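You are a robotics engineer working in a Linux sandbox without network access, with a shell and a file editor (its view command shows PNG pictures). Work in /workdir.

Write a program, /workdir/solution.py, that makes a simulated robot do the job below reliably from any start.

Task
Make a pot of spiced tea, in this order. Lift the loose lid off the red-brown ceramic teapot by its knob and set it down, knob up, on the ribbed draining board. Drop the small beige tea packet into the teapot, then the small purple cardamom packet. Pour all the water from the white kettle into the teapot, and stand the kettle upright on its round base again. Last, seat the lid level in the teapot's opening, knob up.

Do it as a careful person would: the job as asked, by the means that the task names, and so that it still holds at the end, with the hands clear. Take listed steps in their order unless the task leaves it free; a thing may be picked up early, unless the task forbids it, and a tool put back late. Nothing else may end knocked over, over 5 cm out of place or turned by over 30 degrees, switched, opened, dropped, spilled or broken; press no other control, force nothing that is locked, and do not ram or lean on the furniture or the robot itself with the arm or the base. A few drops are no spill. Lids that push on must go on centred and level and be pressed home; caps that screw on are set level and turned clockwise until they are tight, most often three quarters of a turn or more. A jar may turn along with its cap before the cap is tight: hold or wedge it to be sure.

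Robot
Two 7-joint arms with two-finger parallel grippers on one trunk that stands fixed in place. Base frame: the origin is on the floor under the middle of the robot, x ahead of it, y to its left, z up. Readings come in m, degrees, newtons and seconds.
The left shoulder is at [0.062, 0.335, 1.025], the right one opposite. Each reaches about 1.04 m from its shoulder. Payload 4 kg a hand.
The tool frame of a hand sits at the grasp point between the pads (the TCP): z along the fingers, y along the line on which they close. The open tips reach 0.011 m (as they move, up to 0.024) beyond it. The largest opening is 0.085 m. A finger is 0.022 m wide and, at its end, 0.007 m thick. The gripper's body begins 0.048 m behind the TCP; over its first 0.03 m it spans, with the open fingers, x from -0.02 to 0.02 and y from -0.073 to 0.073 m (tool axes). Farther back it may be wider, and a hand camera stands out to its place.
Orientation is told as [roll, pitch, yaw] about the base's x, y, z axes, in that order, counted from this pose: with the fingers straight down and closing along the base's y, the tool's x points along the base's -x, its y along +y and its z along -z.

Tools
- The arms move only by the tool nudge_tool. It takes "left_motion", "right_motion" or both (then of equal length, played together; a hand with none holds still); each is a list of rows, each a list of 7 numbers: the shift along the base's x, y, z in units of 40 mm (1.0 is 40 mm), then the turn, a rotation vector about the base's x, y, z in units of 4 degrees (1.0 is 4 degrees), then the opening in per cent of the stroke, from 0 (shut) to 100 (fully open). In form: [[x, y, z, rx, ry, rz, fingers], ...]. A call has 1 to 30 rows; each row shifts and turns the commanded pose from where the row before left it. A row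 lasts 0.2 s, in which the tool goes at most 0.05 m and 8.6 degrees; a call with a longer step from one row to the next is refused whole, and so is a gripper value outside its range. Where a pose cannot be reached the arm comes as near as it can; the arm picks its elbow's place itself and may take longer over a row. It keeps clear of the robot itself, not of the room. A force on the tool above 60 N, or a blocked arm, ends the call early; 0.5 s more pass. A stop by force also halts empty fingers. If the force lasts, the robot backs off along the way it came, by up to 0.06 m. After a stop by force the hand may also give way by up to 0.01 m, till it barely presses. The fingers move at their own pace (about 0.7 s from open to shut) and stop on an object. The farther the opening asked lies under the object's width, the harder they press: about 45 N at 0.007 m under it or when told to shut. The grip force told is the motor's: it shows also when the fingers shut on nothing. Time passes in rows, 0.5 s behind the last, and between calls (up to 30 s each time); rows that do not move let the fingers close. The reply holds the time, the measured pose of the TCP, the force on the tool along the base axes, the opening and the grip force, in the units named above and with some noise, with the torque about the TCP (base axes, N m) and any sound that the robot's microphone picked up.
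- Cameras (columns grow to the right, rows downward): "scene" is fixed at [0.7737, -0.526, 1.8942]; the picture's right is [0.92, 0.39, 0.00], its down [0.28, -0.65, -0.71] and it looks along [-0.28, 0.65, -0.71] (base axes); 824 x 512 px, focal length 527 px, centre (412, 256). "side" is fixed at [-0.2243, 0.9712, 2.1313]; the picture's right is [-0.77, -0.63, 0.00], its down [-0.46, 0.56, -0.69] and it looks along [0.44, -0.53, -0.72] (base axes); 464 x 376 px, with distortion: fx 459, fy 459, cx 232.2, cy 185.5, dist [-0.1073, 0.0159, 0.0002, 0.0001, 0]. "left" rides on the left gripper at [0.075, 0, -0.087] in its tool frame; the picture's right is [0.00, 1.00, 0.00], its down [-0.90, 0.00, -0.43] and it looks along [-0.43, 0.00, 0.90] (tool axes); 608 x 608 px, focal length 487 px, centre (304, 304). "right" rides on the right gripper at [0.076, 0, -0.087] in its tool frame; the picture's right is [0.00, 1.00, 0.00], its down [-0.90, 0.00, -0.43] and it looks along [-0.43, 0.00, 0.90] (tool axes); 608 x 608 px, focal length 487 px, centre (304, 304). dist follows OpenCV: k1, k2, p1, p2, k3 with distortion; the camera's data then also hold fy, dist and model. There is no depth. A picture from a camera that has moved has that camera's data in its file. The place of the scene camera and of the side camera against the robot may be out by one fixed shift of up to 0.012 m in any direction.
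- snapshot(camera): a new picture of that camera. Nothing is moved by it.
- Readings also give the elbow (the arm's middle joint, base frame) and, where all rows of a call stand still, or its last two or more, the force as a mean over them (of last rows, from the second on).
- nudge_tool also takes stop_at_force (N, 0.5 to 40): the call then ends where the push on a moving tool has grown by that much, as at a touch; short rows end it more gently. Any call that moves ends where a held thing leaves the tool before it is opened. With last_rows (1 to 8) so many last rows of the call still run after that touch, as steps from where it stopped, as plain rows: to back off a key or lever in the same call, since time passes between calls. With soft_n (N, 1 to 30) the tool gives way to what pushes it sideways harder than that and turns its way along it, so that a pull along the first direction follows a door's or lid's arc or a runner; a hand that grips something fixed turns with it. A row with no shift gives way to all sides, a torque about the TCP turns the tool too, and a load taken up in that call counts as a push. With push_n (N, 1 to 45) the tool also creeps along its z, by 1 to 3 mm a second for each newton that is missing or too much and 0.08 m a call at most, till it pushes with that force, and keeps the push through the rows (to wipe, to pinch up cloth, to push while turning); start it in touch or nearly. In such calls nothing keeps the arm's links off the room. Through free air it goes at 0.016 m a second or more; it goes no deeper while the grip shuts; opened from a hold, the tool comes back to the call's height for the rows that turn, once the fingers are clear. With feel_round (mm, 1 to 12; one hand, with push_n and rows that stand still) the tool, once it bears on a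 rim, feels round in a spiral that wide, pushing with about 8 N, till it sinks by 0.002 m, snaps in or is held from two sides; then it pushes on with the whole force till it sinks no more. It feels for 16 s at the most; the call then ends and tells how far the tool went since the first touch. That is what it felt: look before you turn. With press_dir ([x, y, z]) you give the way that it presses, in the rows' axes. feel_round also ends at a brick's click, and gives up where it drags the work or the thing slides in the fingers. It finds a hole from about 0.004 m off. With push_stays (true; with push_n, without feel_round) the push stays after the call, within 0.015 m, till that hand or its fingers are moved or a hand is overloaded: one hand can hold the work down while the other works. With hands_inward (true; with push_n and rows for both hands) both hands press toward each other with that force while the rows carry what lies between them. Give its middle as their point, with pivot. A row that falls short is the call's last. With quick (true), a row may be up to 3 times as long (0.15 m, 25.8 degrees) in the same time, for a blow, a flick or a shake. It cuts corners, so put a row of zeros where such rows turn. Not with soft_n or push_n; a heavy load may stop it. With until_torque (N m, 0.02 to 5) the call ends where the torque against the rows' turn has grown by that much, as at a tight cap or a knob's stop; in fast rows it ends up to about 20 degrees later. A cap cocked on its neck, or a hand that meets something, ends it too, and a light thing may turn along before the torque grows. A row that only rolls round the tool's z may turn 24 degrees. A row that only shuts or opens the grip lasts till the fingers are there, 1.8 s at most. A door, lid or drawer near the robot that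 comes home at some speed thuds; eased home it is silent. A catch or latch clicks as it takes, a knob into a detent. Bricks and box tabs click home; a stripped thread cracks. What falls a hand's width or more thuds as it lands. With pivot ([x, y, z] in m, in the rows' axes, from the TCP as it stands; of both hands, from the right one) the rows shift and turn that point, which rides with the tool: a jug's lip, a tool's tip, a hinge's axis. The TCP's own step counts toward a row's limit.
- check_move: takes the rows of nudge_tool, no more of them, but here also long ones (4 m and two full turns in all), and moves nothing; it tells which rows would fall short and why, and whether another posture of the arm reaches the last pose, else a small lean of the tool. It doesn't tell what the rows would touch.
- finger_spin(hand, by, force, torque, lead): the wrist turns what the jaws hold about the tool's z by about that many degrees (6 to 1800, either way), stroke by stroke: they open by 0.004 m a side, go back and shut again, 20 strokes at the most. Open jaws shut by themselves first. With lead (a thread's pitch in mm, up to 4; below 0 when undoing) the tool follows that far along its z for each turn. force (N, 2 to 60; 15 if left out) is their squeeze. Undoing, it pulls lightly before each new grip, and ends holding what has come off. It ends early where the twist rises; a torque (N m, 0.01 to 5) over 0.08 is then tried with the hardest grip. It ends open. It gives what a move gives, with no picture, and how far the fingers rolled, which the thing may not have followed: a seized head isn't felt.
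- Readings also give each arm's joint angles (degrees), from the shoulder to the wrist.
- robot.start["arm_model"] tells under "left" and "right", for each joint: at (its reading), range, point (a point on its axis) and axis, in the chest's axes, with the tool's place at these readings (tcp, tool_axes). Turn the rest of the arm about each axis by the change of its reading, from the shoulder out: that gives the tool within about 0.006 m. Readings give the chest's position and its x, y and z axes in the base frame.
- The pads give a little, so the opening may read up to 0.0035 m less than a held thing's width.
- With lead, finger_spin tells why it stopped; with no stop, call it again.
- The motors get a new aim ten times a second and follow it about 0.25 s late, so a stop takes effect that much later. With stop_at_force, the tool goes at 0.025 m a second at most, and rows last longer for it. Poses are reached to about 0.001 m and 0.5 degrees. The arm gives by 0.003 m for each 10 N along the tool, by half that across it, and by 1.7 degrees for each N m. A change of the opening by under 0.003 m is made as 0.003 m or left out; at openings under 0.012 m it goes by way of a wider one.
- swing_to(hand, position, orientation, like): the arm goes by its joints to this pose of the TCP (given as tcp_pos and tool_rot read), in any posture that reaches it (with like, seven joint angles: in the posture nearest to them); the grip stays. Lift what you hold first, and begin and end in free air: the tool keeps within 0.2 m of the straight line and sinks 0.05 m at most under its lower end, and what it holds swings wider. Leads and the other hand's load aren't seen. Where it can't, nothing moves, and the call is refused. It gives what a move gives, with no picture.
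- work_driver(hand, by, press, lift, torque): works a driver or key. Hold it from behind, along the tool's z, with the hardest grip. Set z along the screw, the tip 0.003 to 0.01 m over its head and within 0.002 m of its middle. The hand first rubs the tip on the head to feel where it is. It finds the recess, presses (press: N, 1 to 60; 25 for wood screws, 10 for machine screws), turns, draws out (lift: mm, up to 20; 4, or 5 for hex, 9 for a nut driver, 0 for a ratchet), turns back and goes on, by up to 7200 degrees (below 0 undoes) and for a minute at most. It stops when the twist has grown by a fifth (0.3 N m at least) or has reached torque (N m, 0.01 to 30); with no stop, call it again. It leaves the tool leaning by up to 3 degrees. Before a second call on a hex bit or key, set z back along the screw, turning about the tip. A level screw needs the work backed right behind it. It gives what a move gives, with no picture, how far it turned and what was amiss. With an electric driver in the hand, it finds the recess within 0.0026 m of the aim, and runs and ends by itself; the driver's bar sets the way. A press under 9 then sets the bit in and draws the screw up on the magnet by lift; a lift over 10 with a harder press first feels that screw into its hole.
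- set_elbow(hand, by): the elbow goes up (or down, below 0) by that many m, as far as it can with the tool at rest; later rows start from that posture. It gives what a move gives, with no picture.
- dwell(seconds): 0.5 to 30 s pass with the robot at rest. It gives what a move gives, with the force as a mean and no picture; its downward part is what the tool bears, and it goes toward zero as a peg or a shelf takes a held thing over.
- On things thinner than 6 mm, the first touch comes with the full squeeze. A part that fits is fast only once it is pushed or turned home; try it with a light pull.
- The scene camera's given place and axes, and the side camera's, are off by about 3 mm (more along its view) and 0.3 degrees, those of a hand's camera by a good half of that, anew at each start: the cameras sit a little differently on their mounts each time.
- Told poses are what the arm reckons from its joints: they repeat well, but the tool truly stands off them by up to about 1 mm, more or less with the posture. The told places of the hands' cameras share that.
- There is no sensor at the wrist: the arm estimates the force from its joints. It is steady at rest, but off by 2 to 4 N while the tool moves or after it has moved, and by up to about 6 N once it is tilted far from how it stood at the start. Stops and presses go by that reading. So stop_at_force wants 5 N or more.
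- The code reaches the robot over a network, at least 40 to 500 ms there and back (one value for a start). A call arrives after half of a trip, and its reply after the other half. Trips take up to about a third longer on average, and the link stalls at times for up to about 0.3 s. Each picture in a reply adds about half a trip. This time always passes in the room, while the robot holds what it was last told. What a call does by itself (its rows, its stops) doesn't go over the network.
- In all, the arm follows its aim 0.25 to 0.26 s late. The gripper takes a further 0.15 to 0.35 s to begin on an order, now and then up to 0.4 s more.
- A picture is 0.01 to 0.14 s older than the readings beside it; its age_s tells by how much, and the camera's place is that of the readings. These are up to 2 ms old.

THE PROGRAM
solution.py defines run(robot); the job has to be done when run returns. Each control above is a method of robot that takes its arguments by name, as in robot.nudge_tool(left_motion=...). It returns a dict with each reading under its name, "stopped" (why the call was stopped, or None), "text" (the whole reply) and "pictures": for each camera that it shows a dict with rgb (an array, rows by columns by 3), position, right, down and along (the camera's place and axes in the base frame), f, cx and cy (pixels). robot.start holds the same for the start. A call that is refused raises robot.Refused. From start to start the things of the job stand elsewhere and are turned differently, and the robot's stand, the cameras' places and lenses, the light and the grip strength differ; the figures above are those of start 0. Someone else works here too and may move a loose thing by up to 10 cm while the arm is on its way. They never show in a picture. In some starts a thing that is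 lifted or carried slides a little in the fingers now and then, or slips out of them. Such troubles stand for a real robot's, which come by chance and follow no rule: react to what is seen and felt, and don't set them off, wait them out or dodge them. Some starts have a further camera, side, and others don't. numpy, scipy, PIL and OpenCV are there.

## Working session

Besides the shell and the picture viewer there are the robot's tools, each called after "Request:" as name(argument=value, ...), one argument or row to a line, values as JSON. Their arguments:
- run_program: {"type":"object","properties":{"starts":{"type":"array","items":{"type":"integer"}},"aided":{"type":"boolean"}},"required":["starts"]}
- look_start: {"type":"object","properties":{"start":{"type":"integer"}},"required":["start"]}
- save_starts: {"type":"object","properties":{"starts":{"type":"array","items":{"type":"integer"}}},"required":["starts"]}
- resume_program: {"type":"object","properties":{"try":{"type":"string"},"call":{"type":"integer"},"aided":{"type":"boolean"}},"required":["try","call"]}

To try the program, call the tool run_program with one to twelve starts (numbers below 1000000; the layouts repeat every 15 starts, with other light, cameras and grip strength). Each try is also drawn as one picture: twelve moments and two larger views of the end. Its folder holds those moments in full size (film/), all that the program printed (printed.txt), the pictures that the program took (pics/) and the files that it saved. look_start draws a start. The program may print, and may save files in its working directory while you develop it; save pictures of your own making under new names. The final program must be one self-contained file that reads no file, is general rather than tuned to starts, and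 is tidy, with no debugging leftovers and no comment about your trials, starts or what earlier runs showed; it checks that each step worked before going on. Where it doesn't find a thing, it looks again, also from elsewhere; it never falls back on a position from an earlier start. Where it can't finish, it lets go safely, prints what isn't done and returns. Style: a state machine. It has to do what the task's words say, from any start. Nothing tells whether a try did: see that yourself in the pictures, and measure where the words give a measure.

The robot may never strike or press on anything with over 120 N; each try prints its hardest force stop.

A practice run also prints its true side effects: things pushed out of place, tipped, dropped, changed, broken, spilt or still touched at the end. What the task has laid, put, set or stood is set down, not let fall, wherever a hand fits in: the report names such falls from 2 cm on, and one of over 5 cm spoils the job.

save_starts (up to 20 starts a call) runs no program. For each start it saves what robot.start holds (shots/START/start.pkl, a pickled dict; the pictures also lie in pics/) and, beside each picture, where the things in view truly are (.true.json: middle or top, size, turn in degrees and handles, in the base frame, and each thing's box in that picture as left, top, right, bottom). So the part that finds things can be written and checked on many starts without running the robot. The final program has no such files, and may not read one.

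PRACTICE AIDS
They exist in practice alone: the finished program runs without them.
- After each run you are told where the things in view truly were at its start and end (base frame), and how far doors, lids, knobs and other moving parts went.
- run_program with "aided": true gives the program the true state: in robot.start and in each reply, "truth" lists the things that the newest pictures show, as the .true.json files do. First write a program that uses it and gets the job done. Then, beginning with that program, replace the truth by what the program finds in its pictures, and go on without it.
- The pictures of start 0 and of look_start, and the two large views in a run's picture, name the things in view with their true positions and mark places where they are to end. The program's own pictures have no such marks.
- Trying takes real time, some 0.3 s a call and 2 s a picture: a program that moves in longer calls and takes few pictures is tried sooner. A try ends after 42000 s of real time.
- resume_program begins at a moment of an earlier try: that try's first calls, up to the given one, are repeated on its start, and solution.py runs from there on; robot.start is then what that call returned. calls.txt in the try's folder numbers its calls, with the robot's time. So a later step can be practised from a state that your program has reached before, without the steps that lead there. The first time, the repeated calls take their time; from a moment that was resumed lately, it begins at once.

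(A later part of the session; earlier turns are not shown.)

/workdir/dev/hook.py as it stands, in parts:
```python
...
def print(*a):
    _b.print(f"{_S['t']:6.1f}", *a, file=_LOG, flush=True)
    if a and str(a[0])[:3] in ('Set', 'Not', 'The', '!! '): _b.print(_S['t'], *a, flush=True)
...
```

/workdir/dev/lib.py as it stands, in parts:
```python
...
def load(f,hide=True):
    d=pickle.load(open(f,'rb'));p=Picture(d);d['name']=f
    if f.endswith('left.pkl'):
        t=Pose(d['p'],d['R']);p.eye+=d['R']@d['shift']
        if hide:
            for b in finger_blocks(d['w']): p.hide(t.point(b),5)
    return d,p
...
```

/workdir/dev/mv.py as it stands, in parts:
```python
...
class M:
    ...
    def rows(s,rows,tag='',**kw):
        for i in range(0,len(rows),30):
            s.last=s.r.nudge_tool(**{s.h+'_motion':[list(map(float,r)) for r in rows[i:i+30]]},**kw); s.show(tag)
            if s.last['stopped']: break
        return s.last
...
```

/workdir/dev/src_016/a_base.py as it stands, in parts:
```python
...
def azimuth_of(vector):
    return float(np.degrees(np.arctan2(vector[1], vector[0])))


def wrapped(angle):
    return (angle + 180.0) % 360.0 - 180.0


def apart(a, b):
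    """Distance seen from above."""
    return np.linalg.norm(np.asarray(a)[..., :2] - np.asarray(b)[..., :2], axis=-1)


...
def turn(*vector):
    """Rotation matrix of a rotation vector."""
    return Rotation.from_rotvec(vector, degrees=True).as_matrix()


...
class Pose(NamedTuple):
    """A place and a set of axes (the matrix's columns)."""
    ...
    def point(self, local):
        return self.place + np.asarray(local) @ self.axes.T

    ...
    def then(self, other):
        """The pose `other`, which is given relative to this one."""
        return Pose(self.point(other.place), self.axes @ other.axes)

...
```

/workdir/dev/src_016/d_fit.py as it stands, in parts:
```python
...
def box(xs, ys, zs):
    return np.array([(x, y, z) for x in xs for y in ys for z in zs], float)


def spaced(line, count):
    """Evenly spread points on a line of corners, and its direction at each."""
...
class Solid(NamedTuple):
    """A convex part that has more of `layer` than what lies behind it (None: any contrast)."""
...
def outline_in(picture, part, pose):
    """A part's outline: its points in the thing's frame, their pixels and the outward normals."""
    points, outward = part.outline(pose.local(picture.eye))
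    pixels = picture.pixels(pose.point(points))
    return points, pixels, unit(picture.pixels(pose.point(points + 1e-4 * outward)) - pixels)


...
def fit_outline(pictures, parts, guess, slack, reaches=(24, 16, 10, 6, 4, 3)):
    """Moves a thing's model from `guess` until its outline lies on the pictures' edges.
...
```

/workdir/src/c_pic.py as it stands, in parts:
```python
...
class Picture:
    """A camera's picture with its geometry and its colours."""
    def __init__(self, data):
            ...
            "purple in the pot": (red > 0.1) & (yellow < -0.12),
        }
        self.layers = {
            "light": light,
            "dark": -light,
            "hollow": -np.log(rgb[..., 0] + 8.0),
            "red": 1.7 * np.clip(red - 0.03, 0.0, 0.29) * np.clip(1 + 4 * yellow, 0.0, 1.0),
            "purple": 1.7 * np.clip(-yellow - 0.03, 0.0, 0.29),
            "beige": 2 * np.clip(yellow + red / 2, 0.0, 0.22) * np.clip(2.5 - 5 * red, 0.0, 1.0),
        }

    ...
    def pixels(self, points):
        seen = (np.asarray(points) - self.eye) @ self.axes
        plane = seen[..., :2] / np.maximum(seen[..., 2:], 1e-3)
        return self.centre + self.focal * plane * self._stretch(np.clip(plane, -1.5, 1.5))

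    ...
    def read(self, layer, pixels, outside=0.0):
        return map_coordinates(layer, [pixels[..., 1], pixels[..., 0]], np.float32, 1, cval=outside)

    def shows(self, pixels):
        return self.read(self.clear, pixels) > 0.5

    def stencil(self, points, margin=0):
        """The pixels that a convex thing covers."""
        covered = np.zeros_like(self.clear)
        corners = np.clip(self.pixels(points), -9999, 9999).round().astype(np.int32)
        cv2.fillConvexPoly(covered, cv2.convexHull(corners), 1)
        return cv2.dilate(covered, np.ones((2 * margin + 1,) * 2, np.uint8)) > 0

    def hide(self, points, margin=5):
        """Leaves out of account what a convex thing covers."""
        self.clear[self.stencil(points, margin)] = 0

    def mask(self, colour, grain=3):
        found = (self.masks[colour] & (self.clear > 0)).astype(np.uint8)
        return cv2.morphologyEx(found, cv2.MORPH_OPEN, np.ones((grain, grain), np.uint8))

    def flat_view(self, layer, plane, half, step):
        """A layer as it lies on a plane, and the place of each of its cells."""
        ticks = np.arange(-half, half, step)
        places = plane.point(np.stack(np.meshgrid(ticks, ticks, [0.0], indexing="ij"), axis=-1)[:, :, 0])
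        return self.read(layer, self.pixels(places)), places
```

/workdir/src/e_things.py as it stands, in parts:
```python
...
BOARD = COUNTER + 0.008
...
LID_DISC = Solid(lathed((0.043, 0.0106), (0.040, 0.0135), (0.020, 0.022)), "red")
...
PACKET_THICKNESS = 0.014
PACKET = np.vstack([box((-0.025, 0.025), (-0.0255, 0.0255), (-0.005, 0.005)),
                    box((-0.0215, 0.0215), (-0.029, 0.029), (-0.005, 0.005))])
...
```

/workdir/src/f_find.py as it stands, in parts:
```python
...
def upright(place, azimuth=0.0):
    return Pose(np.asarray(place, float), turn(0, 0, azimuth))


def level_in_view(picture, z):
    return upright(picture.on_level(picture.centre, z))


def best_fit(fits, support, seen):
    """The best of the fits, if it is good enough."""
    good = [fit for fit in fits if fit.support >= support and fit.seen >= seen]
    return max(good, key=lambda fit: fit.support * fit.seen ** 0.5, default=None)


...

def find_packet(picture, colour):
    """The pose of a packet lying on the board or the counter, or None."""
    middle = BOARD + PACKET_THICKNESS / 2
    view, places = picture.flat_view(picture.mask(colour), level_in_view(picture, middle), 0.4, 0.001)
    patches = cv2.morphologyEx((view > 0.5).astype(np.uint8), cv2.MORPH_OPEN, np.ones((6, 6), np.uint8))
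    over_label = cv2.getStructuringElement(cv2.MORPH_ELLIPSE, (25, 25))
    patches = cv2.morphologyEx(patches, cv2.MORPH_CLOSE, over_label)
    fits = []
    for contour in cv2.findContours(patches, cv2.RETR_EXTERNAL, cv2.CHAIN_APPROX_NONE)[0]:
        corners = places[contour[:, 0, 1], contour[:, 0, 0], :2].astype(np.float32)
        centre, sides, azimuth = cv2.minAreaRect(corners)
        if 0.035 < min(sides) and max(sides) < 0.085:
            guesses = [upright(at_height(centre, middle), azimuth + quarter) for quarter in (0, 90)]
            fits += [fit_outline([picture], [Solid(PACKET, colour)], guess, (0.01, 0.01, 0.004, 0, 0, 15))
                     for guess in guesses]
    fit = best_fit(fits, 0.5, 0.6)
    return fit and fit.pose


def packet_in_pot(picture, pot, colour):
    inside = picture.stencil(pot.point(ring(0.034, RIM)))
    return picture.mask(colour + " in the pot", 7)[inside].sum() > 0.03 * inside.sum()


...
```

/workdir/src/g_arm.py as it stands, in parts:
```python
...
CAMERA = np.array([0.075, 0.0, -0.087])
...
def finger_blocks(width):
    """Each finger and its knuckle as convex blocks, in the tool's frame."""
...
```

```bash
cd /workdir; ls runs/019_start47/pics | head -30; cat runs/019_start47/pics/$(ls runs/019_start47/pics | grep json | sed -n 6p); sed -n 1,40p runs/019_start47/calls.txt | tr '\n' ';'; cat dev/mont.py; cat dev/data.py
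```

```text
000_left.json
000_left.png
000_right.json
000_right.png
000_scene.json
000_scene.png
000_side.json
000_side.png
004_left.json
004_left.png
005_left.json
005_left.png
008_left.json
008_left.png
011_left.json
011_left.png
014_left.json
014_left.png
017_left.json
017_left.png
019_left.json
019_left.png
022_left.json
022_left.png
023_scene.json
023_scene.png
024_side.json
024_side.png
032_left.json
032_left.png
{"position": [0.4079, 0.0801, 1.3758], "right": [0.0004, -1.0, 0.0015], "down": [-0.9754, -0.0007, -0.2203], "along": [0.2203, -0.0013, -0.9754], "f": 487.1, "cx": 304.0, "cy": 304.0, "age_s": 0.111}1 0.8 s nudge_tool;2 7.2 s swing_to;3 7.4 s snapshot;4 7.8 s snapshot;5 14.4 s swing_to;6 14.6 s snapshot;7 21.2 s swing_to;8 21.4 s snapshot;9 28.0 s swing_to;10 28.2 s snapshot;11 34.2 s swing_to;12 34.4 s snapshot;13 37.0 s swing_to;14 37.2 s snapshot;15 42.1 s swing_to;16 42.3 s snapshot;17 42.7 s snapshot;18 43.2 s snapshot;19 44.6 s dwell;20 45.5 s nudge_tool;21 47.0 s nudge_tool;22 47.9 s nudge_tool;23 53.6 s swing_to;24 53.8 s snapshot;25 54.1 s snapshot;26 60.8 s swing_to;27 61.0 s snapshot;28 67.6 s swing_to;29 67.8 s snapshot;30 74.4 s swing_to;31 74.6 s snapshot;32 80.5 s swing_to;33 80.8 s snapshot;34 83.4 s swing_to;35 83.6 s snapshot;36 88.5 s swing_to;37 88.7 s snapshot;38 89.1 s snapshot;39 89.6 s snapshot;40 91.0 s dwell;import sys,pickle,numpy as np
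from PIL import Image,ImageDraw
def img(f): return Image.fromarray(pickle.load(open(f,'rb'))['rgb']) if f.endswith('.pkl') else Image.open(f).convert('RGB')
def mont(files,out,n=3,sz=None):
    ims=[img(f) if isinstance(f,str) else (Image.fromarray(f) if isinstance(f,np.ndarray) else f) for f in files]
    if sz: ims=[i.resize((sz,int(i.height*sz/i.width)),Image.LANCZOS) for i in ims]
    w=max(i.width for i in ims);h=max(i.height for i in ims)
    W=Image.new('RGB',(w*min(n,len(ims)),h*((len(ims)+n-1)//n)))
    for k,i in enumerate(ims):
        W.paste(i,(k%n*w,k//n*h))
        if isinstance(files[k],str): ImageDraw.Draw(W).text((k%n*w+3,k//n*h+3),files[k].split('/')[-1],fill=(255,255,0))
    W.save(out)
if __name__=='__main__': mont(sys.argv[3:],'/workdir/v/m.png',int(sys.argv[1]),int(sys.argv[2]) or None)
import glob,pickle,os,numpy as np
from scipy.spatial.transform import Rotation as Rot
_m={}
def _ax(d): return np.array([d['right'],d['down'],d['along']]).T
def mount(run):
    if run not in _m:
        D=[d for d in (pickle.load(open(f,'rb')) for f in glob.glob(run+'/[0-9][0-9]_*.pkl')) if d['rgb'].shape[1]==608]
        _m[run]=np.mean([(np.array(d['position'])-d['p'])@d['R'] for d in D],0),Rot.from_matrix([d['R'].T@_ax(d) for d in D]).mean().as_matrix()
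    return _m[run]
def shots(tag,runs='runs/00[89]_*'):
    for f in sorted(glob.glob(f'/workdir/{runs}/[0-9][0-9]_{tag}.pkl')):
        d=pickle.load(open(f,'rb')); d['name']=f.split('start')[-1][:-4]
        if d['rgb'].shape[1]==608:
            c,R=mount(os.path.dirname(f));d['R']=Rot.from_matrix(_ax(d)@R.T).as_matrix();d['p']=np.array(d['position'])-d['R']@c
        yield d
```

```bash
cd /workdir; cat > dev/lp.py <<'E'
import json
from PIL import Image
def loadp(f):
    d=json.load(open(f[:-4]+'.json'));d['rgb']=np.array(Image.open(f).convert('RGB'));d['name']=f
    return d,Picture(d)
E
cat > t47.py <<'E'
exec(open('dev/lib.py').read());exec(open('dev/lp.py').read())
T=upright([0.729,-0.063,0.925],-123)
ims=[]
for f in sorted(glob.glob('runs/019_start47/pics/*.png')):
    if 'right' in f: continue
    d,p=loadp(f);px=p.pixels(T.place)
    if not(0<px[0]<p.size[0] and 0<px[1]<p.size[1]): continue
    r=find_packet(p,'beige')
    st=p.stencil(T.point(PACKET));rgb=cv2.GaussianBlur(d['rgb'].astype(np.float32),(0,0),.9)
    F=fit_outline([p],[Solid(PACKET,'beige')],T,(0.01,0.01,0.004,0,0,15))
    print(f[-13:],px,r and (r.place-T.place)*1000,'mask',p.masks['beige'][st].mean().round(2),np.median(rgb[st],0),'light',np.median(p.layers['light'][st]).round(2),round(F.support,2),round(F.seen,2))
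    if len(ims)<4 and 'left' in f and '000' not in f and '004' not in f:
        m=d['rgb'].copy();m[p.mask('beige')>0]=(0,255,0);ims.append(np.vstack([d['rgb'],m]))
Image.fromarray(np.hstack(ims[:3])).save('v/a.png')
E
python3 t47.py | head -40
```

```text
000_scene.png [359.4 227.1] None mask 0.16 [211.5 202.5 180.7] light 0.3 0.65 1.0
/000_side.png [321.1 281.3] None mask 0.34 [207.3 189.8 149.9] light 0.01 0.92 1.0
/004_left.png [439.5  99.4] None mask 0.14 [253.4 250.2 207.9] light 0.19 0.66 1.0
/005_left.png [439.5  99.6] None mask 0.4 [230.4 212.  171.7] light 0.23 0.75 1.0
/011_left.png [441.8  96.3] None mask 0.42 [231.5 213.6 172.5] light 0.23 0.72 1.0
023_scene.png [359.4 227.1] None mask 0.1 [202.6 193.8 169. ] light 0.29 0.6 1.0
/024_side.png [321.1 281.3] None mask 0.29 [208.1 190.9 150.9] light 0.01 0.92 1.0
/032_left.png [441.4  95.6] None mask 0.39 [241.9 223.2 181. ] light 0.23 0.72 1.0
/033_left.png [441.4  95.8] None mask 0.18 [252.4 241.9 196.7] light 0.21 0.72 1.0
/039_left.png [440.6  96.9] None mask 0.33 [250.4 233.3 188.9] light 0.23 0.74 1.0
051_scene.png [359.4 227.1] None mask 0.09 [201.2 192.7 168.5] light 0.28 0.68 1.0
/052_side.png [321.1 281.3] None mask 0.29 [207.8 191.  150.8] light 0.01 0.92 1.0
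/060_left.png [438.1  98.4] [ 2.9 -3.1  0.5] mask 0.42 [239.4 220.5 178.6] light 0.22 0.74 1.0
/061_left.png [438.5  98.5] None mask 0.4 [241.9 223.1 180.8] light 0.23 0.74 1.0
/067_left.png [439.7  98.5] None mask 0.4 [239.5 221.1 178.9] light 0.23 0.71 1.0
078_scene.png [359.4 227.1] None mask 0.1 [202.  192.8 169.5] light 0.28 0.64 1.0
/079_side.png [321.1 281.3] None mask 0.28 [207.4 191.  151. ] light 0.01 0.92 1.0
/086_left.png [440.4  96.5] None mask 0.33 [250.6 234.7 190.2] light 0.23 0.72 1.0
/087_left.png [440.5  96.8] [ 1.3 -1.9  1.1] mask 0.4 [243.6 225.1 182.2] light 0.23 0.74 1.0
/092_left.png [439.4  95.8] None mask 0.41 [244.6 225.6 182.8] light 0.23 0.76 1.0
/123_left.png [297.9 251.2] [ 0.5 -1.6  0.6] mask 0.65 [229.6 210.5 168.9] light 0.18 0.82 1.0
/125_left.png [301.8 292.3] None mask 0.66 [238.4 217.7 174.3] light 0.18 0.75 1.0
/132_left.png [441.2  95.3] None mask 0.31 [251.5 234.7 190.7] light 0.23 0.72 1.0
142_scene.png [359.4 227.1] None mask 0.1 [203.  194.3 171. ] light 0.29 0.65 1.0
/143_side.png [321.1 281.3] None mask 0.28 [207.8 191.1 151.1] light 0.01 0.92 1.0
/148_left.png [439.1  96.5] None mask 0.16 [253.1 247.1 202.1] light 0.21 0.74 1.0
159_scene.png [359.4 227.1] None mask 0.09 [202.8 195.  170. ] light 0.29 0.64 1.0
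/160_side.png [321.1 281.3] None mask 0.28 [208.6 191.4 150.6] light 0.01 0.92 1.0
/165_left.png [439.4  98.5] None mask 0.18 [252.2 239.3 193.9] light 0.22 0.71 1.0
175_scene.png [359.4 227.1] None mask 0.09 [202.6 193.8 169.8] light 0.29 0.68 1.0
/176_side.png [321.1 281.3] None mask 0.27 [207.7 191.3 150.7] light 0.01 0.92 1.0
/181_left.png [438.8  97.3] None mask 0.29 [250.7 234.1 189.5] light 0.22 0.74 1.0
191_scene.png [359.4 227.1] None mask 0.09 [201.6 193.8 169. ] light 0.28 0.66 1.0
/192_side.png [321.1 281.3] None mask 0.29 [208.4 191.4 150.8] light 0.01 0.92 1.0
/197_left.png [441.1  97.7] None mask 0.33 [241.8 223.9 181.3] light 0.23 0.72 1.0
207_scene.png [359.4 227.1] None mask 0.09 [201.7 192.3 168.8] light 0.28 0.61 1.0
/208_side.png [321.1 281.3] None mask 0.28 [208.  191.4 151. ] light 0.01 0.91 1.0
/213_left.png [440.2  96.8] None mask 0.33 [247.9 230.2 186.6] light 0.23 0.72 1.0
223_scene.png [359.4 227.1] None mask 0.09 [203.  195.3 172.1] light 0.29 0.61 1.0
/224_side.png [321.1 281.3] None mask 0.29 [208.3 191.2 150.7] light 0.01 0.91 1.0
```

View /workdir/v/a.png

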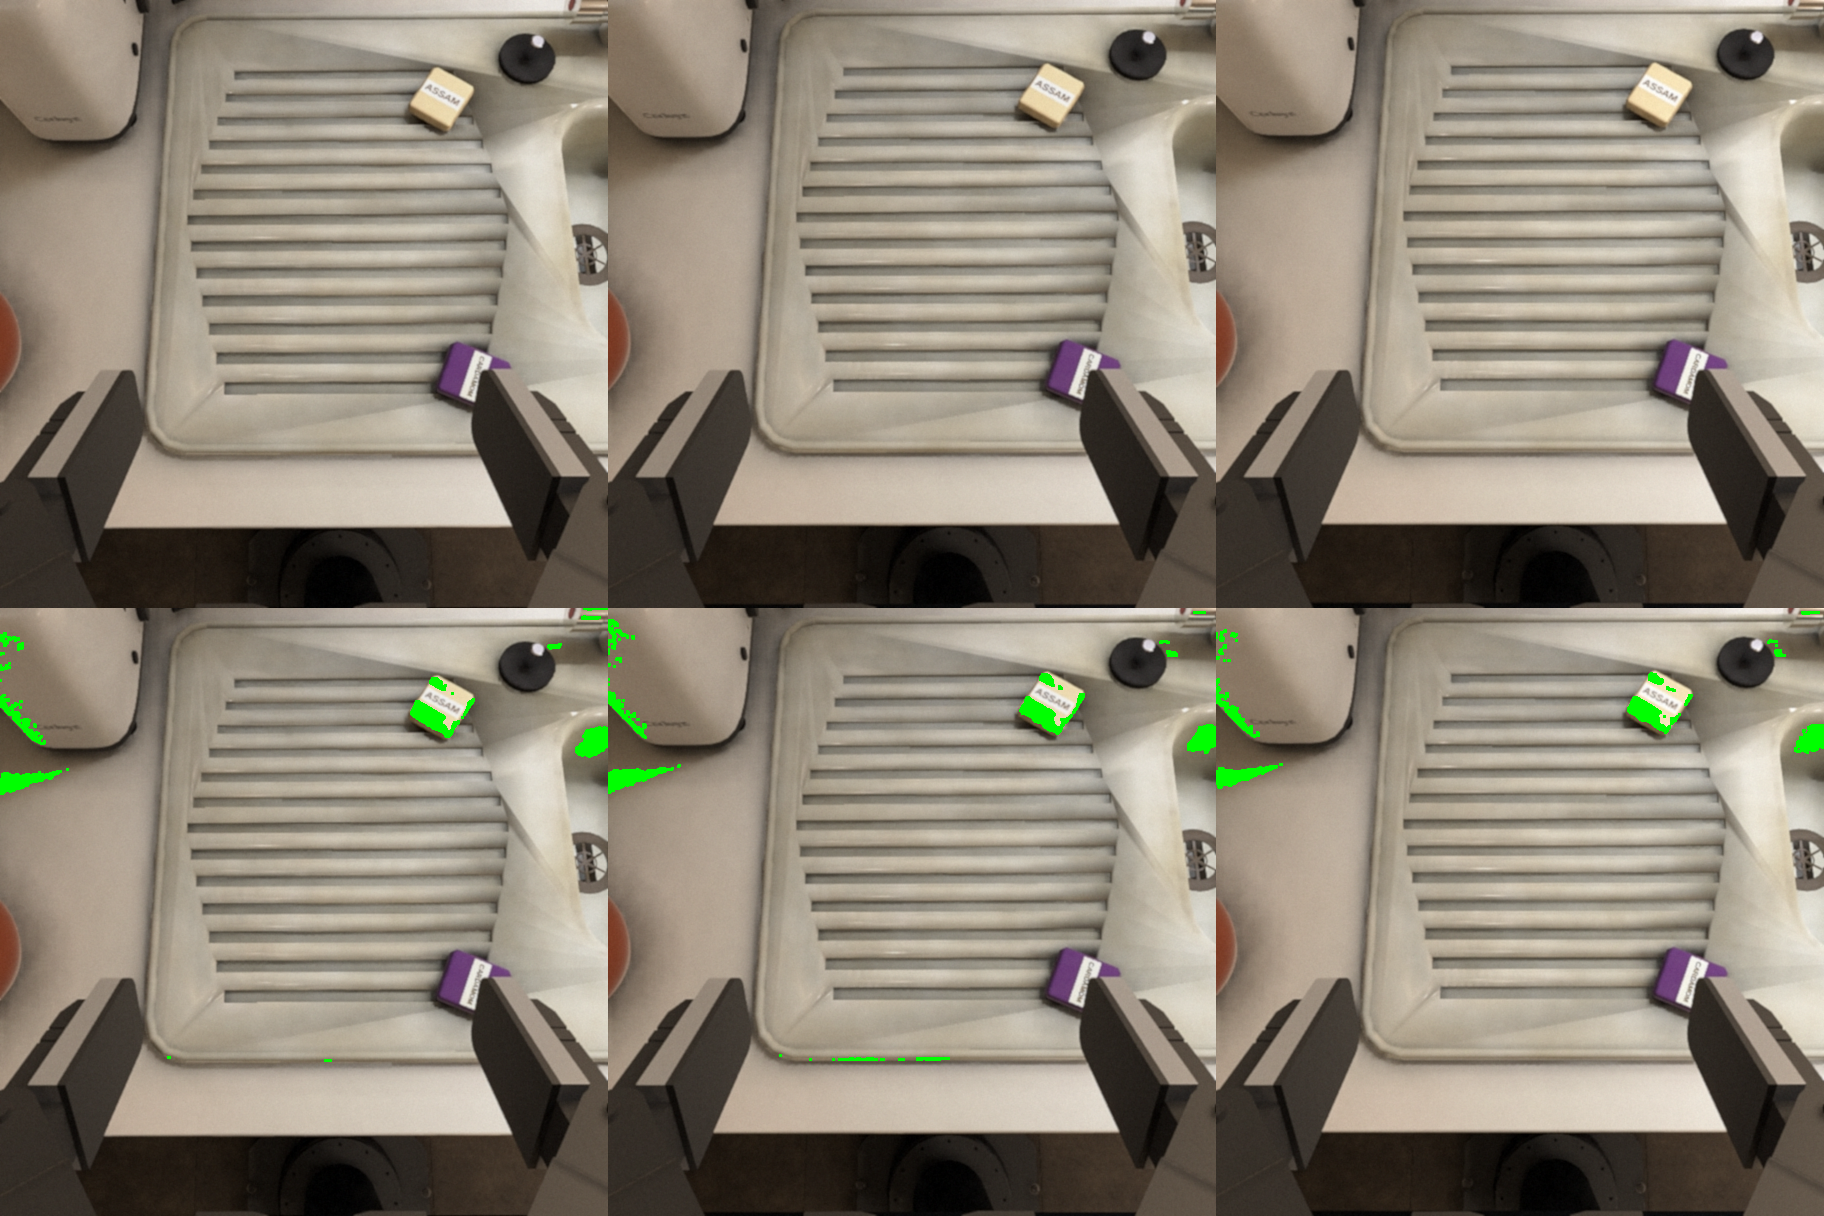

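Request:
save_starts(
  starts=[1000,1001,1002,1003,1004,1005,1006,1007,1008,1009,1010,1011,1012,1013,1014,1015,1016,1017,1018,1019],
)

```text
shots/1000: start.pkl, pics/000_scene.true.json, pics/000_right.true.json, pics/000_left.true.json, pics/000_side.true.json
shots/1001: start.pkl, pics/000_scene.true.json, pics/000_right.true.json, pics/000_left.true.json, pics/000_side.true.json
shots/1002: start.pkl, pics/000_scene.true.json, pics/000_right.true.json, pics/000_left.true.json, pics/000_side.true.json
shots/1003: start.pkl, pics/000_scene.true.json, pics/000_right.true.json, pics/000_left.true.json, pics/000_side.true.json
shots/1004: start.pkl, pics/000_scene.true.json, pics/000_right.true.json, pics/000_left.true.json, pics/000_side.true.json
shots/1005: start.pkl, pics/000_scene.true.json, pics/000_right.true.json, pics/000_left.true.json, pics/000_side.true.json
shots/1006: start.pkl, pics/000_scene.true.json, pics/000_right.true.json, pics/000_left.true.json, pics/000_side.true.json
shots/1007: start.pkl, pics/000_scene.true.json, pics/000_right.true.json, pics/000_left.true.json, pics/000_side.true.json
shots/1008: start.pkl, pics/000_scene.true.json, pics/000_right.true.json, pics/000_left.true.json, pics/000_side.true.json
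shots/1009: start.pkl, pics/000_scene.true.json, pics/000_right.true.json, pics/000_left.true.json, pics/000_side.true.json
shots/1010: start.pkl, pics/000_scene.true.json, pics/000_right.true.json, pics/000_left.true.json, pics/000_side.true.json
shots/1011: start.pkl, pics/000_scene.true.json, pics/000_right.true.json, pics/000_left.true.json, pics/000_side.true.json
shots/1012: start.pkl, pics/000_scene.true.json, pics/000_right.true.json, pics/000_left.true.json, pics/000_side.true.json
shots/1013: start.pkl, pics/000_scene.true.json, pics/000_right.true.json, pics/000_left.true.json, pics/000_side.true.json
shots/1014: start.pkl, pics/000_scene.true.json, pics/000_right.true.json, pics/000_left.true.json, pics/000_side.true.json
shots/1015: start.pkl, pics/000_scene.true.json, pics/000_right.true.json, pics/000_left.true.json, pics/000_side.true.json
shots/1016: start.pkl, pics/000_scene.true.json, pics/000_right.true.json, pics/000_left.true.json, pics/000_side.true.json
shots/1017: start.pkl, pics/000_scene.true.json, pics/000_right.true.json, pics/000_left.true.json, pics/000_side.true.json
shots/1018: start.pkl, pics/000_scene.true.json, pics/000_right.true.json, pics/000_left.true.json, pics/000_side.true.json
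shots/1019: start.pkl, pics/000_scene.true.json, pics/000_right.true.json, pics/000_left.true.json, pics/000_side.true.json
```

```bash
cd /workdir; ls shots/1000 shots/1000/pics; cat shots/1000/pics/000_left.true.json | head -c 1200; ls runs; ls runs/*/*.pkl | wc -l
```

```text
shots/1000:
pics
start.pkl

shots/1000/pics:
000_left.json
000_left.png
000_left.true.json
000_right.json
000_right.png
000_right.true.json
000_scene.json
000_scene.png
000_scene.true.json
000_side.json
000_side.png
000_side.true.json
{"time_s": 0.0, "things": [{"name": "teapot lid", "centre": [0.439, 0.45, 1.039], "size": [0.086, 0.086, 0.04], "yaw": 74.0, "tilt": 0, "foot_top_z": [1.019, 1.059], "handles": [[0.439, 0.45, 1.055]], "box": [351, 343, 454, 430]}, {"name": "draining board", "top": [0.55, 0.085, 0.918], "size": [0.38, 0.33], "yaw": 0.0}, {"name": "assam packet", "centre": [0.744, 0.214, 0.925], "size": [0.05, 0.058, 0.014], "yaw": -121.0, "tilt": 0, "foot_top_z": [0.918, 0.932], "box": [160, 515, 212, 559]}, {"name": "teapot", "centre": [0.438, 0.447, 0.969], "size": [0.253, 0.14, 0.119], "yaw": 74.0, "tilt": 0, "foot_top_z": [0.91, 1.029], "handles": [[0.471, 0.563, 0.978]], "box": [251, 278, 518, 432]}, {"name": "cardamom packet", "centre": [0.511, 0.152, 0.925], "size": [0.05, 0.058, 0.014], "yaw": 11.0, "tilt": 0, "foot_top_z": [0.918, 0.932], "box": [73, 364, 139, 405]}, {"name": "kettle", "centre": [0.74, 0.623, 1.024], "size": [0.219, 0.156, 0.196], "yaw": -60.0, "tilt": 0, "foot_top_z": [0.926, 1.122], "handles": [[0.787, 0.542, 1.039]], "box": [439, 497, 542, 608]}, {"name": "tap spout", "centre": [0.686, -0.211, 1.179], "handles": [[0.669, -0.208, 1.255]], "moves": "turns", "axis": [0.0, 0002_start0
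003_start0
004_start0
005_start0
006_start0
007_start0
008_start1
008_start6
009_start20
009_start21
009_start22
009_start23
009_start24
009_start25
009_start26
009_start27
010_start22
010_start24
011_start22
011_start23
011_start24
012_start28
012_start29
012_start30
012_start31
012_start32
012_start33
013_start28
014_start29
014_start30
014_start31
014_start32
014_start33
014_start34
014_start35
014_start36
015_start22
015_start33
016_start22
016_start23
016_start31
016_start34
016_start35
016_start37
016_start38
016_start39
016_start40
016_start41
016_start42
016_start43
017_start22
017_start35
017_start40
017_start44
017_start45
017_start46
018_start2
018_start3
018_start4
018_start7
019_start47
019_start48
019_start49
019_start50
019_start51
019_start52
019_start53
019_start54
019_start55
019_start56
019_start57
019_start58
2003
```

```bash
cd /workdir; cat > dev/pset.py <<'E'
# pictures with the packets' true poses: (file, {colour: Pose or None (not lying about)})
import json
from PIL import Image
MOUNT=np.array([[0,1,0],[-.90,0,-.43],[-.43,0,.90]]).T
def loadp(f,w=.085):
    d=json.load(open(f[:-4]+'.json'));d['rgb']=np.array(Image.open(f).convert('RGB'));d['name']=f
    if f.endswith('left.png'):
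        R=Rotation.from_matrix(np.array([d['right'],d['down'],d['along']]).T@MOUNT.T).as_matrix()
        d['R']=R;d['p']=np.array(d['position'])-R@CAMERA;d['w']=w;d['shift']=np.zeros(3)
    return d
def raw(f):
    if f.endswith('.png'): return loadp(f)
    d=pickle.load(open(f,'rb'));d['name']=f;return d
def make(d,aug=None):
    if aug: d=dict(d,rgb=aug(d['rgb']))
    p=Picture(d)
    if d['rgb'].shape[1]==608:
        t=Pose(d['p'],d['R']);p.eye+=d['R']@d.get('shift',np.zeros(3))
        for b in finger_blocks(d['w']): p.hide(t.point(b),5)
        if d.get('held') in('lid','beige','purple'): p.hide(t.then(Pose(*d['hold'])).point(LID_DISC.points if d['held']=='lid' else PACKET),8)
    return p
def layout(s):
    T={}
    for f in glob.glob(f'/workdir/shots/{s%15}/pics/*.true.json'): T.update({t['name']:t for t in json.load(open(f))['things']})
    return T
PN={'beige':'assam packet','purple':'cardamom packet'}
def pset():
    S=[]
    for f in sorted(glob.glob('runs/01[4678]_*/*_left.pkl')):
        if any(k in f for k in('survey','park','grasp_packet','grasp_lid','check_seated','check_packet')): S.append(f)
    S+=[f for f in sorted(glob.glob('runs/019_start47/pics/*.png')) if 'right' not in f and '000_' not in f][:70:2]+['runs/019_start47/pics/123_left.png','runs/019_start47/pics/125_left.png']
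    for s in range(48,59): S+=sorted(glob.glob(f'runs/019_start{s}/pics/*left.png'))[2:4]
    S+=[f for f in sorted(glob.glob('shots/*/pics/*.png')) if 'right' not in f]
    return S
def truth_of(d):
    f=d['name']
    if 'truth' in d: return d['truth']
    return layout(int(f.split('/')[1].split('start')[-1]))
def lying(T,c):
    t=T.get(PN[c])
    return None if t is None or abs(t['centre'][2]-.925)>.004 else upright(t['centre'],t['yaw'])
E
cp src/f_find.py dev/f_find_019.py; cp src/c_pic.py dev/c_pic_019.py
cat > t48.py <<'E'
exec(open('dev/lib.py').read());exec(open('dev/pset.py').read())
from multiprocessing import Pool
FACE=box(np.linspace(-.02,.02,9),(-.024,-.02,-.016,.016,.02,.024),[.007])
LAB=box(np.linspace(-.02,.02,9),(-.004,0,.004),[.007])
AR=spaced(np.array([[.038,.042,0],[-.038,.042,0],[-.038,-.042,0],[.038,-.042,0],[.038,.042,0]]),48)[0]
def one(f):
    d=raw(f);p=make(d);T=truth_of(d);out=[]
    if d['rgb'].shape[1]!=608: return out
    L=np.log(cv2.GaussianBlur(d['rgb'].astype(np.float32),(0,0),.9)+4);tint=L[...,:2]-L[...,1:]
    for c in PN:
        P=lying(T,c)
        if P is None or d.get('held')==c or ('fresh' in d and PN[c] not in d['fresh']): continue
        a,b=p.pixels(P.point(FACE)),p.pixels(P.point(AR));a=a[p.shows(a)];b=b[p.shows(b)]
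        if len(a)<45 or len(b)<30: continue
        out.append((f,c,*[np.median(p.read(tint[...,k],a))-np.median(p.read(tint[...,k],b)) for k in(0,1)],np.median(p.read(p.layers['light'],a)),np.median(p.read(p.layers[c],a)),np.percentile(p.read(p.layers[c],b),75)))
    return out
with Pool(2) as P: R=sum(P.map(one,pset()),[])
for c in PN:
    A=np.array([r[2:] for r in R if r[1]==c]);np.set_printoptions(precision=2);print(c,len(A),'dred dyellow light layer around');print(np.percentile(A,[0,1,5,50,95,99,100],axis=0))
    for r in sorted([r for r in R if r[1]==c],key=lambda r:r[5]-r[6])[:12]: print(r[0],np.array(r[2:]))
E
time OMP_NUM_THREADS=1 python3 t48.py
```

```text
beige 232 dred dyellow light layer around
[[-0.61 -0.66 -1.91  0.    0.  ]
 [-0.59 -0.61 -1.88  0.    0.  ]
 [-0.5  -0.08 -1.72  0.17  0.  ]
 [ 0.09  0.15  0.04  0.42  0.05]
 [ 0.11  0.19  0.21  0.44  0.12]
 [ 0.12  0.21  0.25  0.44  0.16]
 [ 0.12  0.38  0.26  0.44  0.19]]
runs/016_start22/025_check_packet_left.pkl [-0.11 -0.62 -1.72  0.    0.  ]
runs/016_start35/023_check_packet_left.pkl [-0.12 -0.51 -1.9   0.    0.  ]
runs/016_start38/023_check_packet_left.pkl [-0.14 -0.64 -1.76  0.    0.  ]
runs/016_start39/033_check_packet_left.pkl [-0.2  -0.22 -1.59  0.    0.  ]
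runs/016_start41/025_check_packet_left.pkl [-0.06 -0.59 -1.75  0.    0.  ]
runs/016_start43/023_check_packet_left.pkl [-0.23 -0.66 -1.64  0.    0.  ]
runs/017_start46/026_check_packet_left.pkl [-0.21 -0.26 -1.63  0.    0.  ]
runs/018_start2/026_check_packet_left.pkl [-0.14 -0.55 -1.83  0.    0.  ]
runs/016_start23/023_check_packet_left.pkl [-0.21 -0.16 -1.86  0.06  0.  ]
runs/019_start47/pics/004_left.png [-0.04  0.1   0.2   0.15  0.08]
runs/017_start35/025_check_packet_left.pkl [-0.32 -0.08 -1.82  0.12  0.  ]
runs/014_start32/001_survey_left.pkl [-0.01  0.13  0.11  0.26  0.13]
purple 182 dred dyellow light layer around
[[ 0.33 -0.71 -0.95  0.49  0.  ]
 [ 0.34 -0.71 -0.88  0.49  0.  ]
 [ 0.38 -0.69 -0.78  0.49  0.  ]
 [ 0.43 -0.65 -0.64  0.49  0.  ]
 [ 0.46 -0.59 -0.47  0.49  0.  ]
 [ 0.49 -0.54 -0.41  0.49  0.03]
 [ 0.5  -0.53 -0.34  0.49  0.05]]
shots/1010/pics/000_left.png [ 0.4  -0.61 -0.44  0.49  0.05]
runs/019_start56/pics/008_left.png [ 0.35 -0.55 -0.64  0.49  0.04]
runs/016_start41/003_survey_left.pkl [ 0.41 -0.63 -0.6   0.49  0.02]
shots/5/pics/000_left.png [ 0.39 -0.59 -0.45  0.49  0.  ]
shots/1012/pics/000_left.png [ 0.43 -0.63 -0.48  0.49  0.  ]
runs/017_start22/019_grasp_packet_left.pkl [ 0.45 -0.64 -0.61  0.49  0.  ]
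shots/4/pics/000_left.png [ 0.44 -0.66 -0.41  0.49  0.  ]
runs/014_start29/001_survey_left.pkl [ 0.41 -0.64 -0.61  0.49  0.  ]
runs/014_start29/002_survey_left.pkl [ 0.42 -0.66 -0.63  0.49  0.  ]
runs/014_start29/009_park_lid_left.pkl [ 0.43 -0.68 -0.55  0.49  0.  ]
runs/014_start29/018_grasp_packet_left.pkl [ 0.43 -0.66 -0.62  0.49  0.  ]
runs/014_start29/019_grasp_packet_left.pkl [ 0.43 -0.65 -0.57  0.49  0.  ]
real	0m23.844s
user	0m39.061s
sys	0m4.931s
```

```bash
cd /workdir; python3 - <<'E'
f='src/f_find.py';s=open(f).read()
old=s[s.index('def find_packet('):s.index('def packet_in_pot(')]
new='''def coloured_patches(picture, colour, step=0.003):
    """The likeliest poses for a packet: where both ends beside its label stand out from all four sides."""
    plane = level_in_view(picture, BOARD + PACKET_THICKNESS / 2)
    view, places = picture.flat_view(picture.layers[colour] * picture.clear, plane, 0.65, step)
    ticks = np.arange(-18, 19) * step
    azimuths, scores = np.arange(0, 180, 15), []
    for azimuth in azimuths:
        x, y, _ = (box(ticks, ticks, [0.0]) @ turn(0, 0, azimuth)).T.reshape(3, len(ticks), len(ticks))
        ends = [(abs(x) < 0.023) & (abs(y - at) < 0.008) for at in (-0.019, 0.019)]
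        sides = [(abs(x) < 0.023) & (abs(y - at) < 0.004) for at in (-0.037, 0.037)]
        sides += [(abs(y) < 0.027) & (abs(x - at) < 0.004) for at in (-0.033, 0.033)]
        means = np.array([cv2.filter2D(view, -1, patch / patch.sum()) for patch in ends + sides])
        scores.append(means[:2].min(axis=0) - means[2:].max(axis=0))
    scores, found = np.array(scores), []
    while len(found) < 3 and scores.max() > 0.08:
        best, *cell = np.unravel_index(scores.argmax(), scores.shape)
        found.append(upright(places[tuple(cell)], azimuths[best]))
        scores[:, apart(places, found[-1].place) < 0.05] = 0.0
    return found


def find_packet(picture, colour):
    """The pose of a packet lying on the board or the counter, or None."""
    guesses = [patch.then(upright((0, 0, 0), quarter))
               for patch in coloured_patches(picture, colour) for quarter in (0, 90)]
    fits = [fit_outline([picture], [Solid(PACKET, colour)], guess, (0.01, 0.01, 0.004, 0, 0, 15)) for guess in guesses]
    fit = best_fit(fits, 0.5, 0.6)
    return fit and fit.pose


'''
open(f,'w').write(s.replace(old,new))
f='src/c_pic.py';s=open(f).read()
s=s.replace('2 * np.clip(yellow + red / 2, 0.0, 0.22) *','2 * np.clip(yellow + red / 2 + 0.05, 0.0, 0.3) *')
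open(f,'w').write(s)
E
cat > t49.py <<'E'
exec(open('dev/lib.py').read());exec(open('dev/pset.py').read())
import inspect,time
src=open('src/f_find.py').read();src=src[src.index('def coloured_patches'):src.index('def find_packet(')]
exec(src.replace('def coloured_patches','def cp').replace('> 0.08','> 0.02').replace('found.append(upright(places[tuple(cell)], azimuths[best]))','found.append(upright(places[tuple(cell)], azimuths[best]));SC.append(scores.max())'))
from multiprocessing import Pool
def one(f):
    global SC
    d=raw(f);p=make(d);T=truth_of(d);out=[]
    for c in PN:
        P=lying(T,c)
        if P is not None and apart(P.place,T['teapot']['centre'])<.06: P=None
        if d.get('held')==c: P=None
        vis=0 if P is None else p.shows(outline_in(p,Solid(PACKET,c),P)[1]).mean()
        SC=[];G=cp(p,c);rows=[]
        for g,sc in zip(G,SC):
            F=max((fit_outline([p],[Solid(PACKET,c)],g.then(upright((0,0,0),q)),(0.01,0.01,0.004,0,0,15)) for q in(0,90)),key=lambda F:F.support*F.seen**.5)
            e=None if P is None else (F.pose.place-P.place)*1000
            a=None if P is None else wrapped(2*(azimuth_of(F.pose.axes[:,0])-azimuth_of(P.axes[:,0])))/2
            rows.append((sc,F.support,F.seen,e,a,F.pose.place))
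        out.append((f,c,vis,rows,d['rgb'].shape[1]))
    return out
with Pool(2) as P: R=sum(P.map(one,pset()),[])
pickle.dump(R,open('v/pk.pkl','wb'))
E
cat > t50.py <<'E'
import pickle,numpy as np
np.set_printoptions(precision=2,suppress=True,linewidth=200)
R=pickle.load(open('v/pk.pkl','rb'))
for c in('beige','purple'):
  for W in(608,824,464):
    r=[x for x in R if x[1]==c and x[4]==W];tol=12 if W==608 else 30
    good=lambda q:q[3] is not None and np.hypot(*q[3][:2])<tol
    tp=[(x[0],x[2],q) for x in r for q in x[3] if good(q) and x[2]>.85]
    fp=[(x[0],q) for x in r for q in x[3] if not good(q) and q[1]>=.5 and q[2]>=.6]
    miss=[(x[0],round(x[2],2)) for x in r if x[2]>.85 and not any(good(q) for q in x[3])]
    print('==',c,W,len(r),'tp',len(tp),'miss',len(miss),miss[:6] if W==608 else '')
    print(' score,support,|e|,|a| pct 0,2,10,50,90,98,100');A=np.array([(q[0],q[1],np.hypot(*q[3][:2]),abs(q[4])) for _,_,q in tp]);print(np.percentile(A,[0,2,10,50,90,98,100],axis=0).T)
    if W==608:
        for f,v,q in sorted(tp,key=lambda t:t[2][0])[:3]: print('  low',f,round(v,2),np.array(q[:3]))
    for f,q in sorted(fp,key=lambda t:-t[1][0])[:7]: print('  fp',f,np.array(q[:3]),q[5],q[3])
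E
time OMP_NUM_THREADS=1 timeout 570 python3 t49.py; python3 t50.py
```

```text
== beige 608 721 tp 171 miss 16 [('runs/014_start29/003_survey_left.pkl', np.float64(0.91)), ('runs/014_start32/001_survey_left.pkl', np.float64(1.0)), ('runs/014_start32/002_survey_left.pkl', np.float64(1.0)), ('runs/014_start32/004_survey_left.pkl', np.float64(1.0)), ('runs/017_start44/003_survey_left.pkl', np.float64(0.88)), ('runs/018_start2/001_survey_left.pkl', np.float64(1.0))]
 score,support,|e|,|a| pct 0,2,10,50,90,98,100
[[ 0.14  0.19  0.24  0.34  0.41  0.45  0.47]
 [ 0.51  0.62  0.75  0.86  0.99  1.    1.  ]
 [ 0.07  0.19  0.54  1.98  3.75  5.69  7.65]
 [ 0.01  0.04  0.18  0.66  2.   48.76 89.02]]
  low runs/019_start47/pics/125_left.png 1.0 [0.14 0.79 1.  ]
  low runs/019_start47/pics/123_left.png 1.0 [0.15 0.82 1.  ]
  low runs/019_start47/pics/123_left.png 1.0 [0.15 0.82 1.  ]
  fp runs/017_start22/015_check_packet_left.pkl [0.57 0.85 1.  ] [0.42 0.37 0.92] None
  fp runs/016_start38/015_check_packet_left.pkl [0.55 0.59 1.  ] [0.47 0.42 0.92] None
  fp runs/016_start23/015_check_packet_left.pkl [0.54 0.51 1.  ] [0.47 0.43 0.92] None
  fp runs/016_start31/015_check_packet_left.pkl [0.54 0.82 1.  ] [0.46 0.47 0.92] None
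  fp runs/016_start43/015_check_packet_left.pkl [0.53 0.84 1.  ] [0.35 0.44 0.92] None
  fp runs/017_start46/018_check_packet_left.pkl [0.52 0.69 1.  ] [0.47 0.47 0.92] None
  fp runs/018_start7/018_check_packet_left.pkl [0.5 0.6 1. ] [0.42 0.37 0.93] None
== beige 824 44 tp 36 miss 8 
 score,support,|e|,|a| pct 0,2,10,50,90,98,100
[[ 0.18  0.18  0.19  0.27  0.36  0.38  0.39]
 [ 0.79  0.8   0.86  0.98  1.    1.    1.  ]
 [ 2.81  2.82  3.46  8.45 13.05 15.54 17.77]
 [ 0.02  0.09  0.21  1.09  4.03  5.76  7.29]]
  fp shots/2/pics/000_scene.png [0.28 0.6  1.  ] [0.28 0.28 0.93] [-449.58  341.85    0.08]
  fp shots/18/pics/000_scene.png [0.23 0.54 1.  ] [-0.1   0.54  0.92] [-715.79  543.3    -1.33]
  fp shots/1012/pics/000_scene.png [0.23 0.64 1.  ] [0.28 0.19 0.93] [-262.72   81.68    0.24]
  fp shots/18/pics/000_scene.png [0.23 0.54 1.  ] [-0.14  0.61  0.93] [-757.32  606.97    0.74]
  fp shots/8/pics/000_scene.png [0.23 0.5  1.  ] [-0.16 -0.02  0.93] [-622.84 -120.24    1.04]
  fp runs/019_start47/pics/159_scene.png [0.23 0.68 1.  ] [0.39 0.06 0.92] [-342.98  122.76   -0.74]
  fp shots/8/pics/000_scene.png [0.21 0.65 1.  ] [0.28 0.22 0.93] [-181.33  119.67    0.35]
== beige 464 42 tp 31 miss 11 
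 score,support,|e|,|a| pct 0,2,10,50,90,98,100
[[ 0.12  0.13  0.15  0.19  0.24  0.25  0.25]
 [ 0.47  0.59  0.76  0.91  1.    1.    1.  ]
 [ 1.17  1.38  2.81  6.98 11.23 15.31 17.22]
 [ 0.13  0.16  0.99  8.24 52.75 82.6  83.48]]
  fp runs/019_start47/pics/176_side.png [0.31 0.52 0.62] [-0.17 -0.19  0.93] [-895.53 -128.75    0.24]
  fp runs/019_start47/pics/143_side.png [0.3  0.51 0.64] [-0.17 -0.19  0.93] [-895.64 -128.62    0.28]
  fp shots/6/pics/000_side.png [0.29 0.62 1.  ] [0.79 0.85 0.93] [ 70.51 633.13   0.69]
  fp shots/19/pics/000_side.png [0.29 0.76 1.  ] [-0.06  0.14  0.93] [-753.65   82.34    0.7 ]
  fp shots/1007/pics/000_side.png [0.28 0.56 1.  ] [ 0.22 -0.19  0.92] [-511.79 -129.46   -0.5 ]
  fp shots/5/pics/000_side.png [0.28 0.91 1.  ] [ 0.34 -0.4   0.93] [-259.24 -429.51    0.25]
  fp runs/019_start47/pics/143_side.png [0.28 1.   1.  ] [0.25 0.17 0.92] [-480.8   233.94   -0.21]
== purple 608 721 tp 177 miss 0 []
 score,support,|e|,|a| pct 0,2,10,50,90,98,100
[[0.38 0.39 0.45 0.48 0.49 0.49 0.49]
 [0.74 0.86 0.91 0.99 1.   1.   1.  ]
 [0.18 0.3  0.58 1.8  4.01 6.35 7.42]
 [0.   0.01 0.05 0.34 0.86 1.3  1.83]]
  low runs/016_start34/009_check_parked_lid_left.pkl 1.0 [0.38 0.9  1.  ]
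  low shots/1006/pics/000_left.png 1.0 [0.38 0.95 1.  ]
  low runs/014_start34/009_park_lid_left.pkl 1.0 [0.38 0.9  1.  ]
  fp runs/016_start38/023_check_packet_left.pkl [0.49 0.84 1.  ] [0.48 0.43 0.93] None
  fp runs/016_start22/025_check_packet_left.pkl [0.49 0.91 1.  ] [0.42 0.38 0.92] None
  fp runs/017_start22/025_check_packet_left.pkl [0.49 0.89 1.  ] [0.42 0.38 0.92] None
  fp runs/016_start43/023_check_packet_left.pkl [0.48 0.93 1.  ] [0.36 0.44 0.93] None
  fp runs/016_start35/023_check_packet_left.pkl [0.47 0.85 1.  ] [0.39 0.46 0.92] None
  fp runs/017_start44/023_check_packet_left.pkl [0.47 0.79 1.  ] [0.39 0.49 0.92] None
  fp runs/016_start23/023_check_packet_left.pkl [0.47 0.89 1.  ] [0.46 0.43 0.93] None
== purple 824 44 tp 40 miss 4 
 score,support,|e|,|a| pct 0,2,10,50,90,98,100
[[ 0.29  0.3   0.36  0.41  0.46  0.47  0.47]
 [ 0.9   0.92  0.94  0.95  0.96  1.    1.  ]
 [ 0.75  1.29  2.93  8.39 13.81 16.55 18.11]
 [ 0.09  0.21  0.32  1.3   2.51  3.14  3.59]]
  fp shots/11/pics/000_scene.png [0.11 0.76 1.  ] [0.35 0.75 0.92] [-224.84  524.25   -0.21]
  fp shots/11/pics/000_scene.png [0.1  0.66 1.  ] [0.32 0.63 0.93] [-255.82  406.45    1.16]
  fp shots/2/pics/000_scene.png [0.1  0.67 0.6 ] [ 1.06 -0.05  0.93] [622.04  25.67   0.08]
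  fp shots/1004/pics/000_scene.png [0.09 0.9  1.  ] [0.23 0.66 0.92] [-193.79  614.     -2.07]
  fp shots/1001/pics/000_scene.png [0.08 0.65 1.  ] [-0.03  0.59  0.92] [-601.93  363.89   -0.14]
  fp shots/1017/pics/000_scene.png [0.08 1.   1.  ] [0.29 0.63 0.92] [-197.64  493.85   -0.32]
  fp shots/17/pics/000_scene.png [0.08 0.7  1.  ] [0.39 0.65 0.93] [-45.43 727.45   0.76]
== purple 464 42 tp 42 miss 0 
 score,support,|e|,|a| pct 0,2,10,50,90,98,100
[[ 0.16  0.16  0.18  0.34  0.41  0.42  0.45]
 [ 0.41  0.46  0.72  0.97  1.    1.    1.  ]
 [ 1.94  2.03  3.32  7.12 11.7  13.26 15.27]
 [ 0.01  0.37  0.58  2.52  9.37 50.65 68.57]]
  fp shots/10/pics/000_side.png [0.14 0.82 1.  ] [0.19 0.72 0.92] [-321.55  570.58   -0.07]
  fp shots/1006/pics/000_side.png [0.11 0.67 0.65] [0.37 0.74 0.92] [-244.44  620.62   -0.55]
  fp shots/9/pics/000_side.png [0.11 0.68 1.  ] [ 0.22 -0.02  0.93] [-208.99  -13.41    0.77]
  fp shots/1009/pics/000_side.png [0.1  0.61 1.  ] [0.27 0.67 0.93] [-149.49  544.75    0.52]
  fp shots/1010/pics/000_side.png [0.1  0.53 0.9 ] [0.18 0.73 0.93] [-317.07  641.11    0.87]
  fp shots/1018/pics/000_side.png [0.1 0.7 1. ] [0.14 0.72 0.92] [-341.27  514.02   -0.09]
  fp shots/1018/pics/000_side.png [0.09 0.6  1.  ] [0.18 0.64 0.92] [-307.79  437.     -0.22]
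real	7m1.648s
user	13m31.361s
sys	0m13.200s
```

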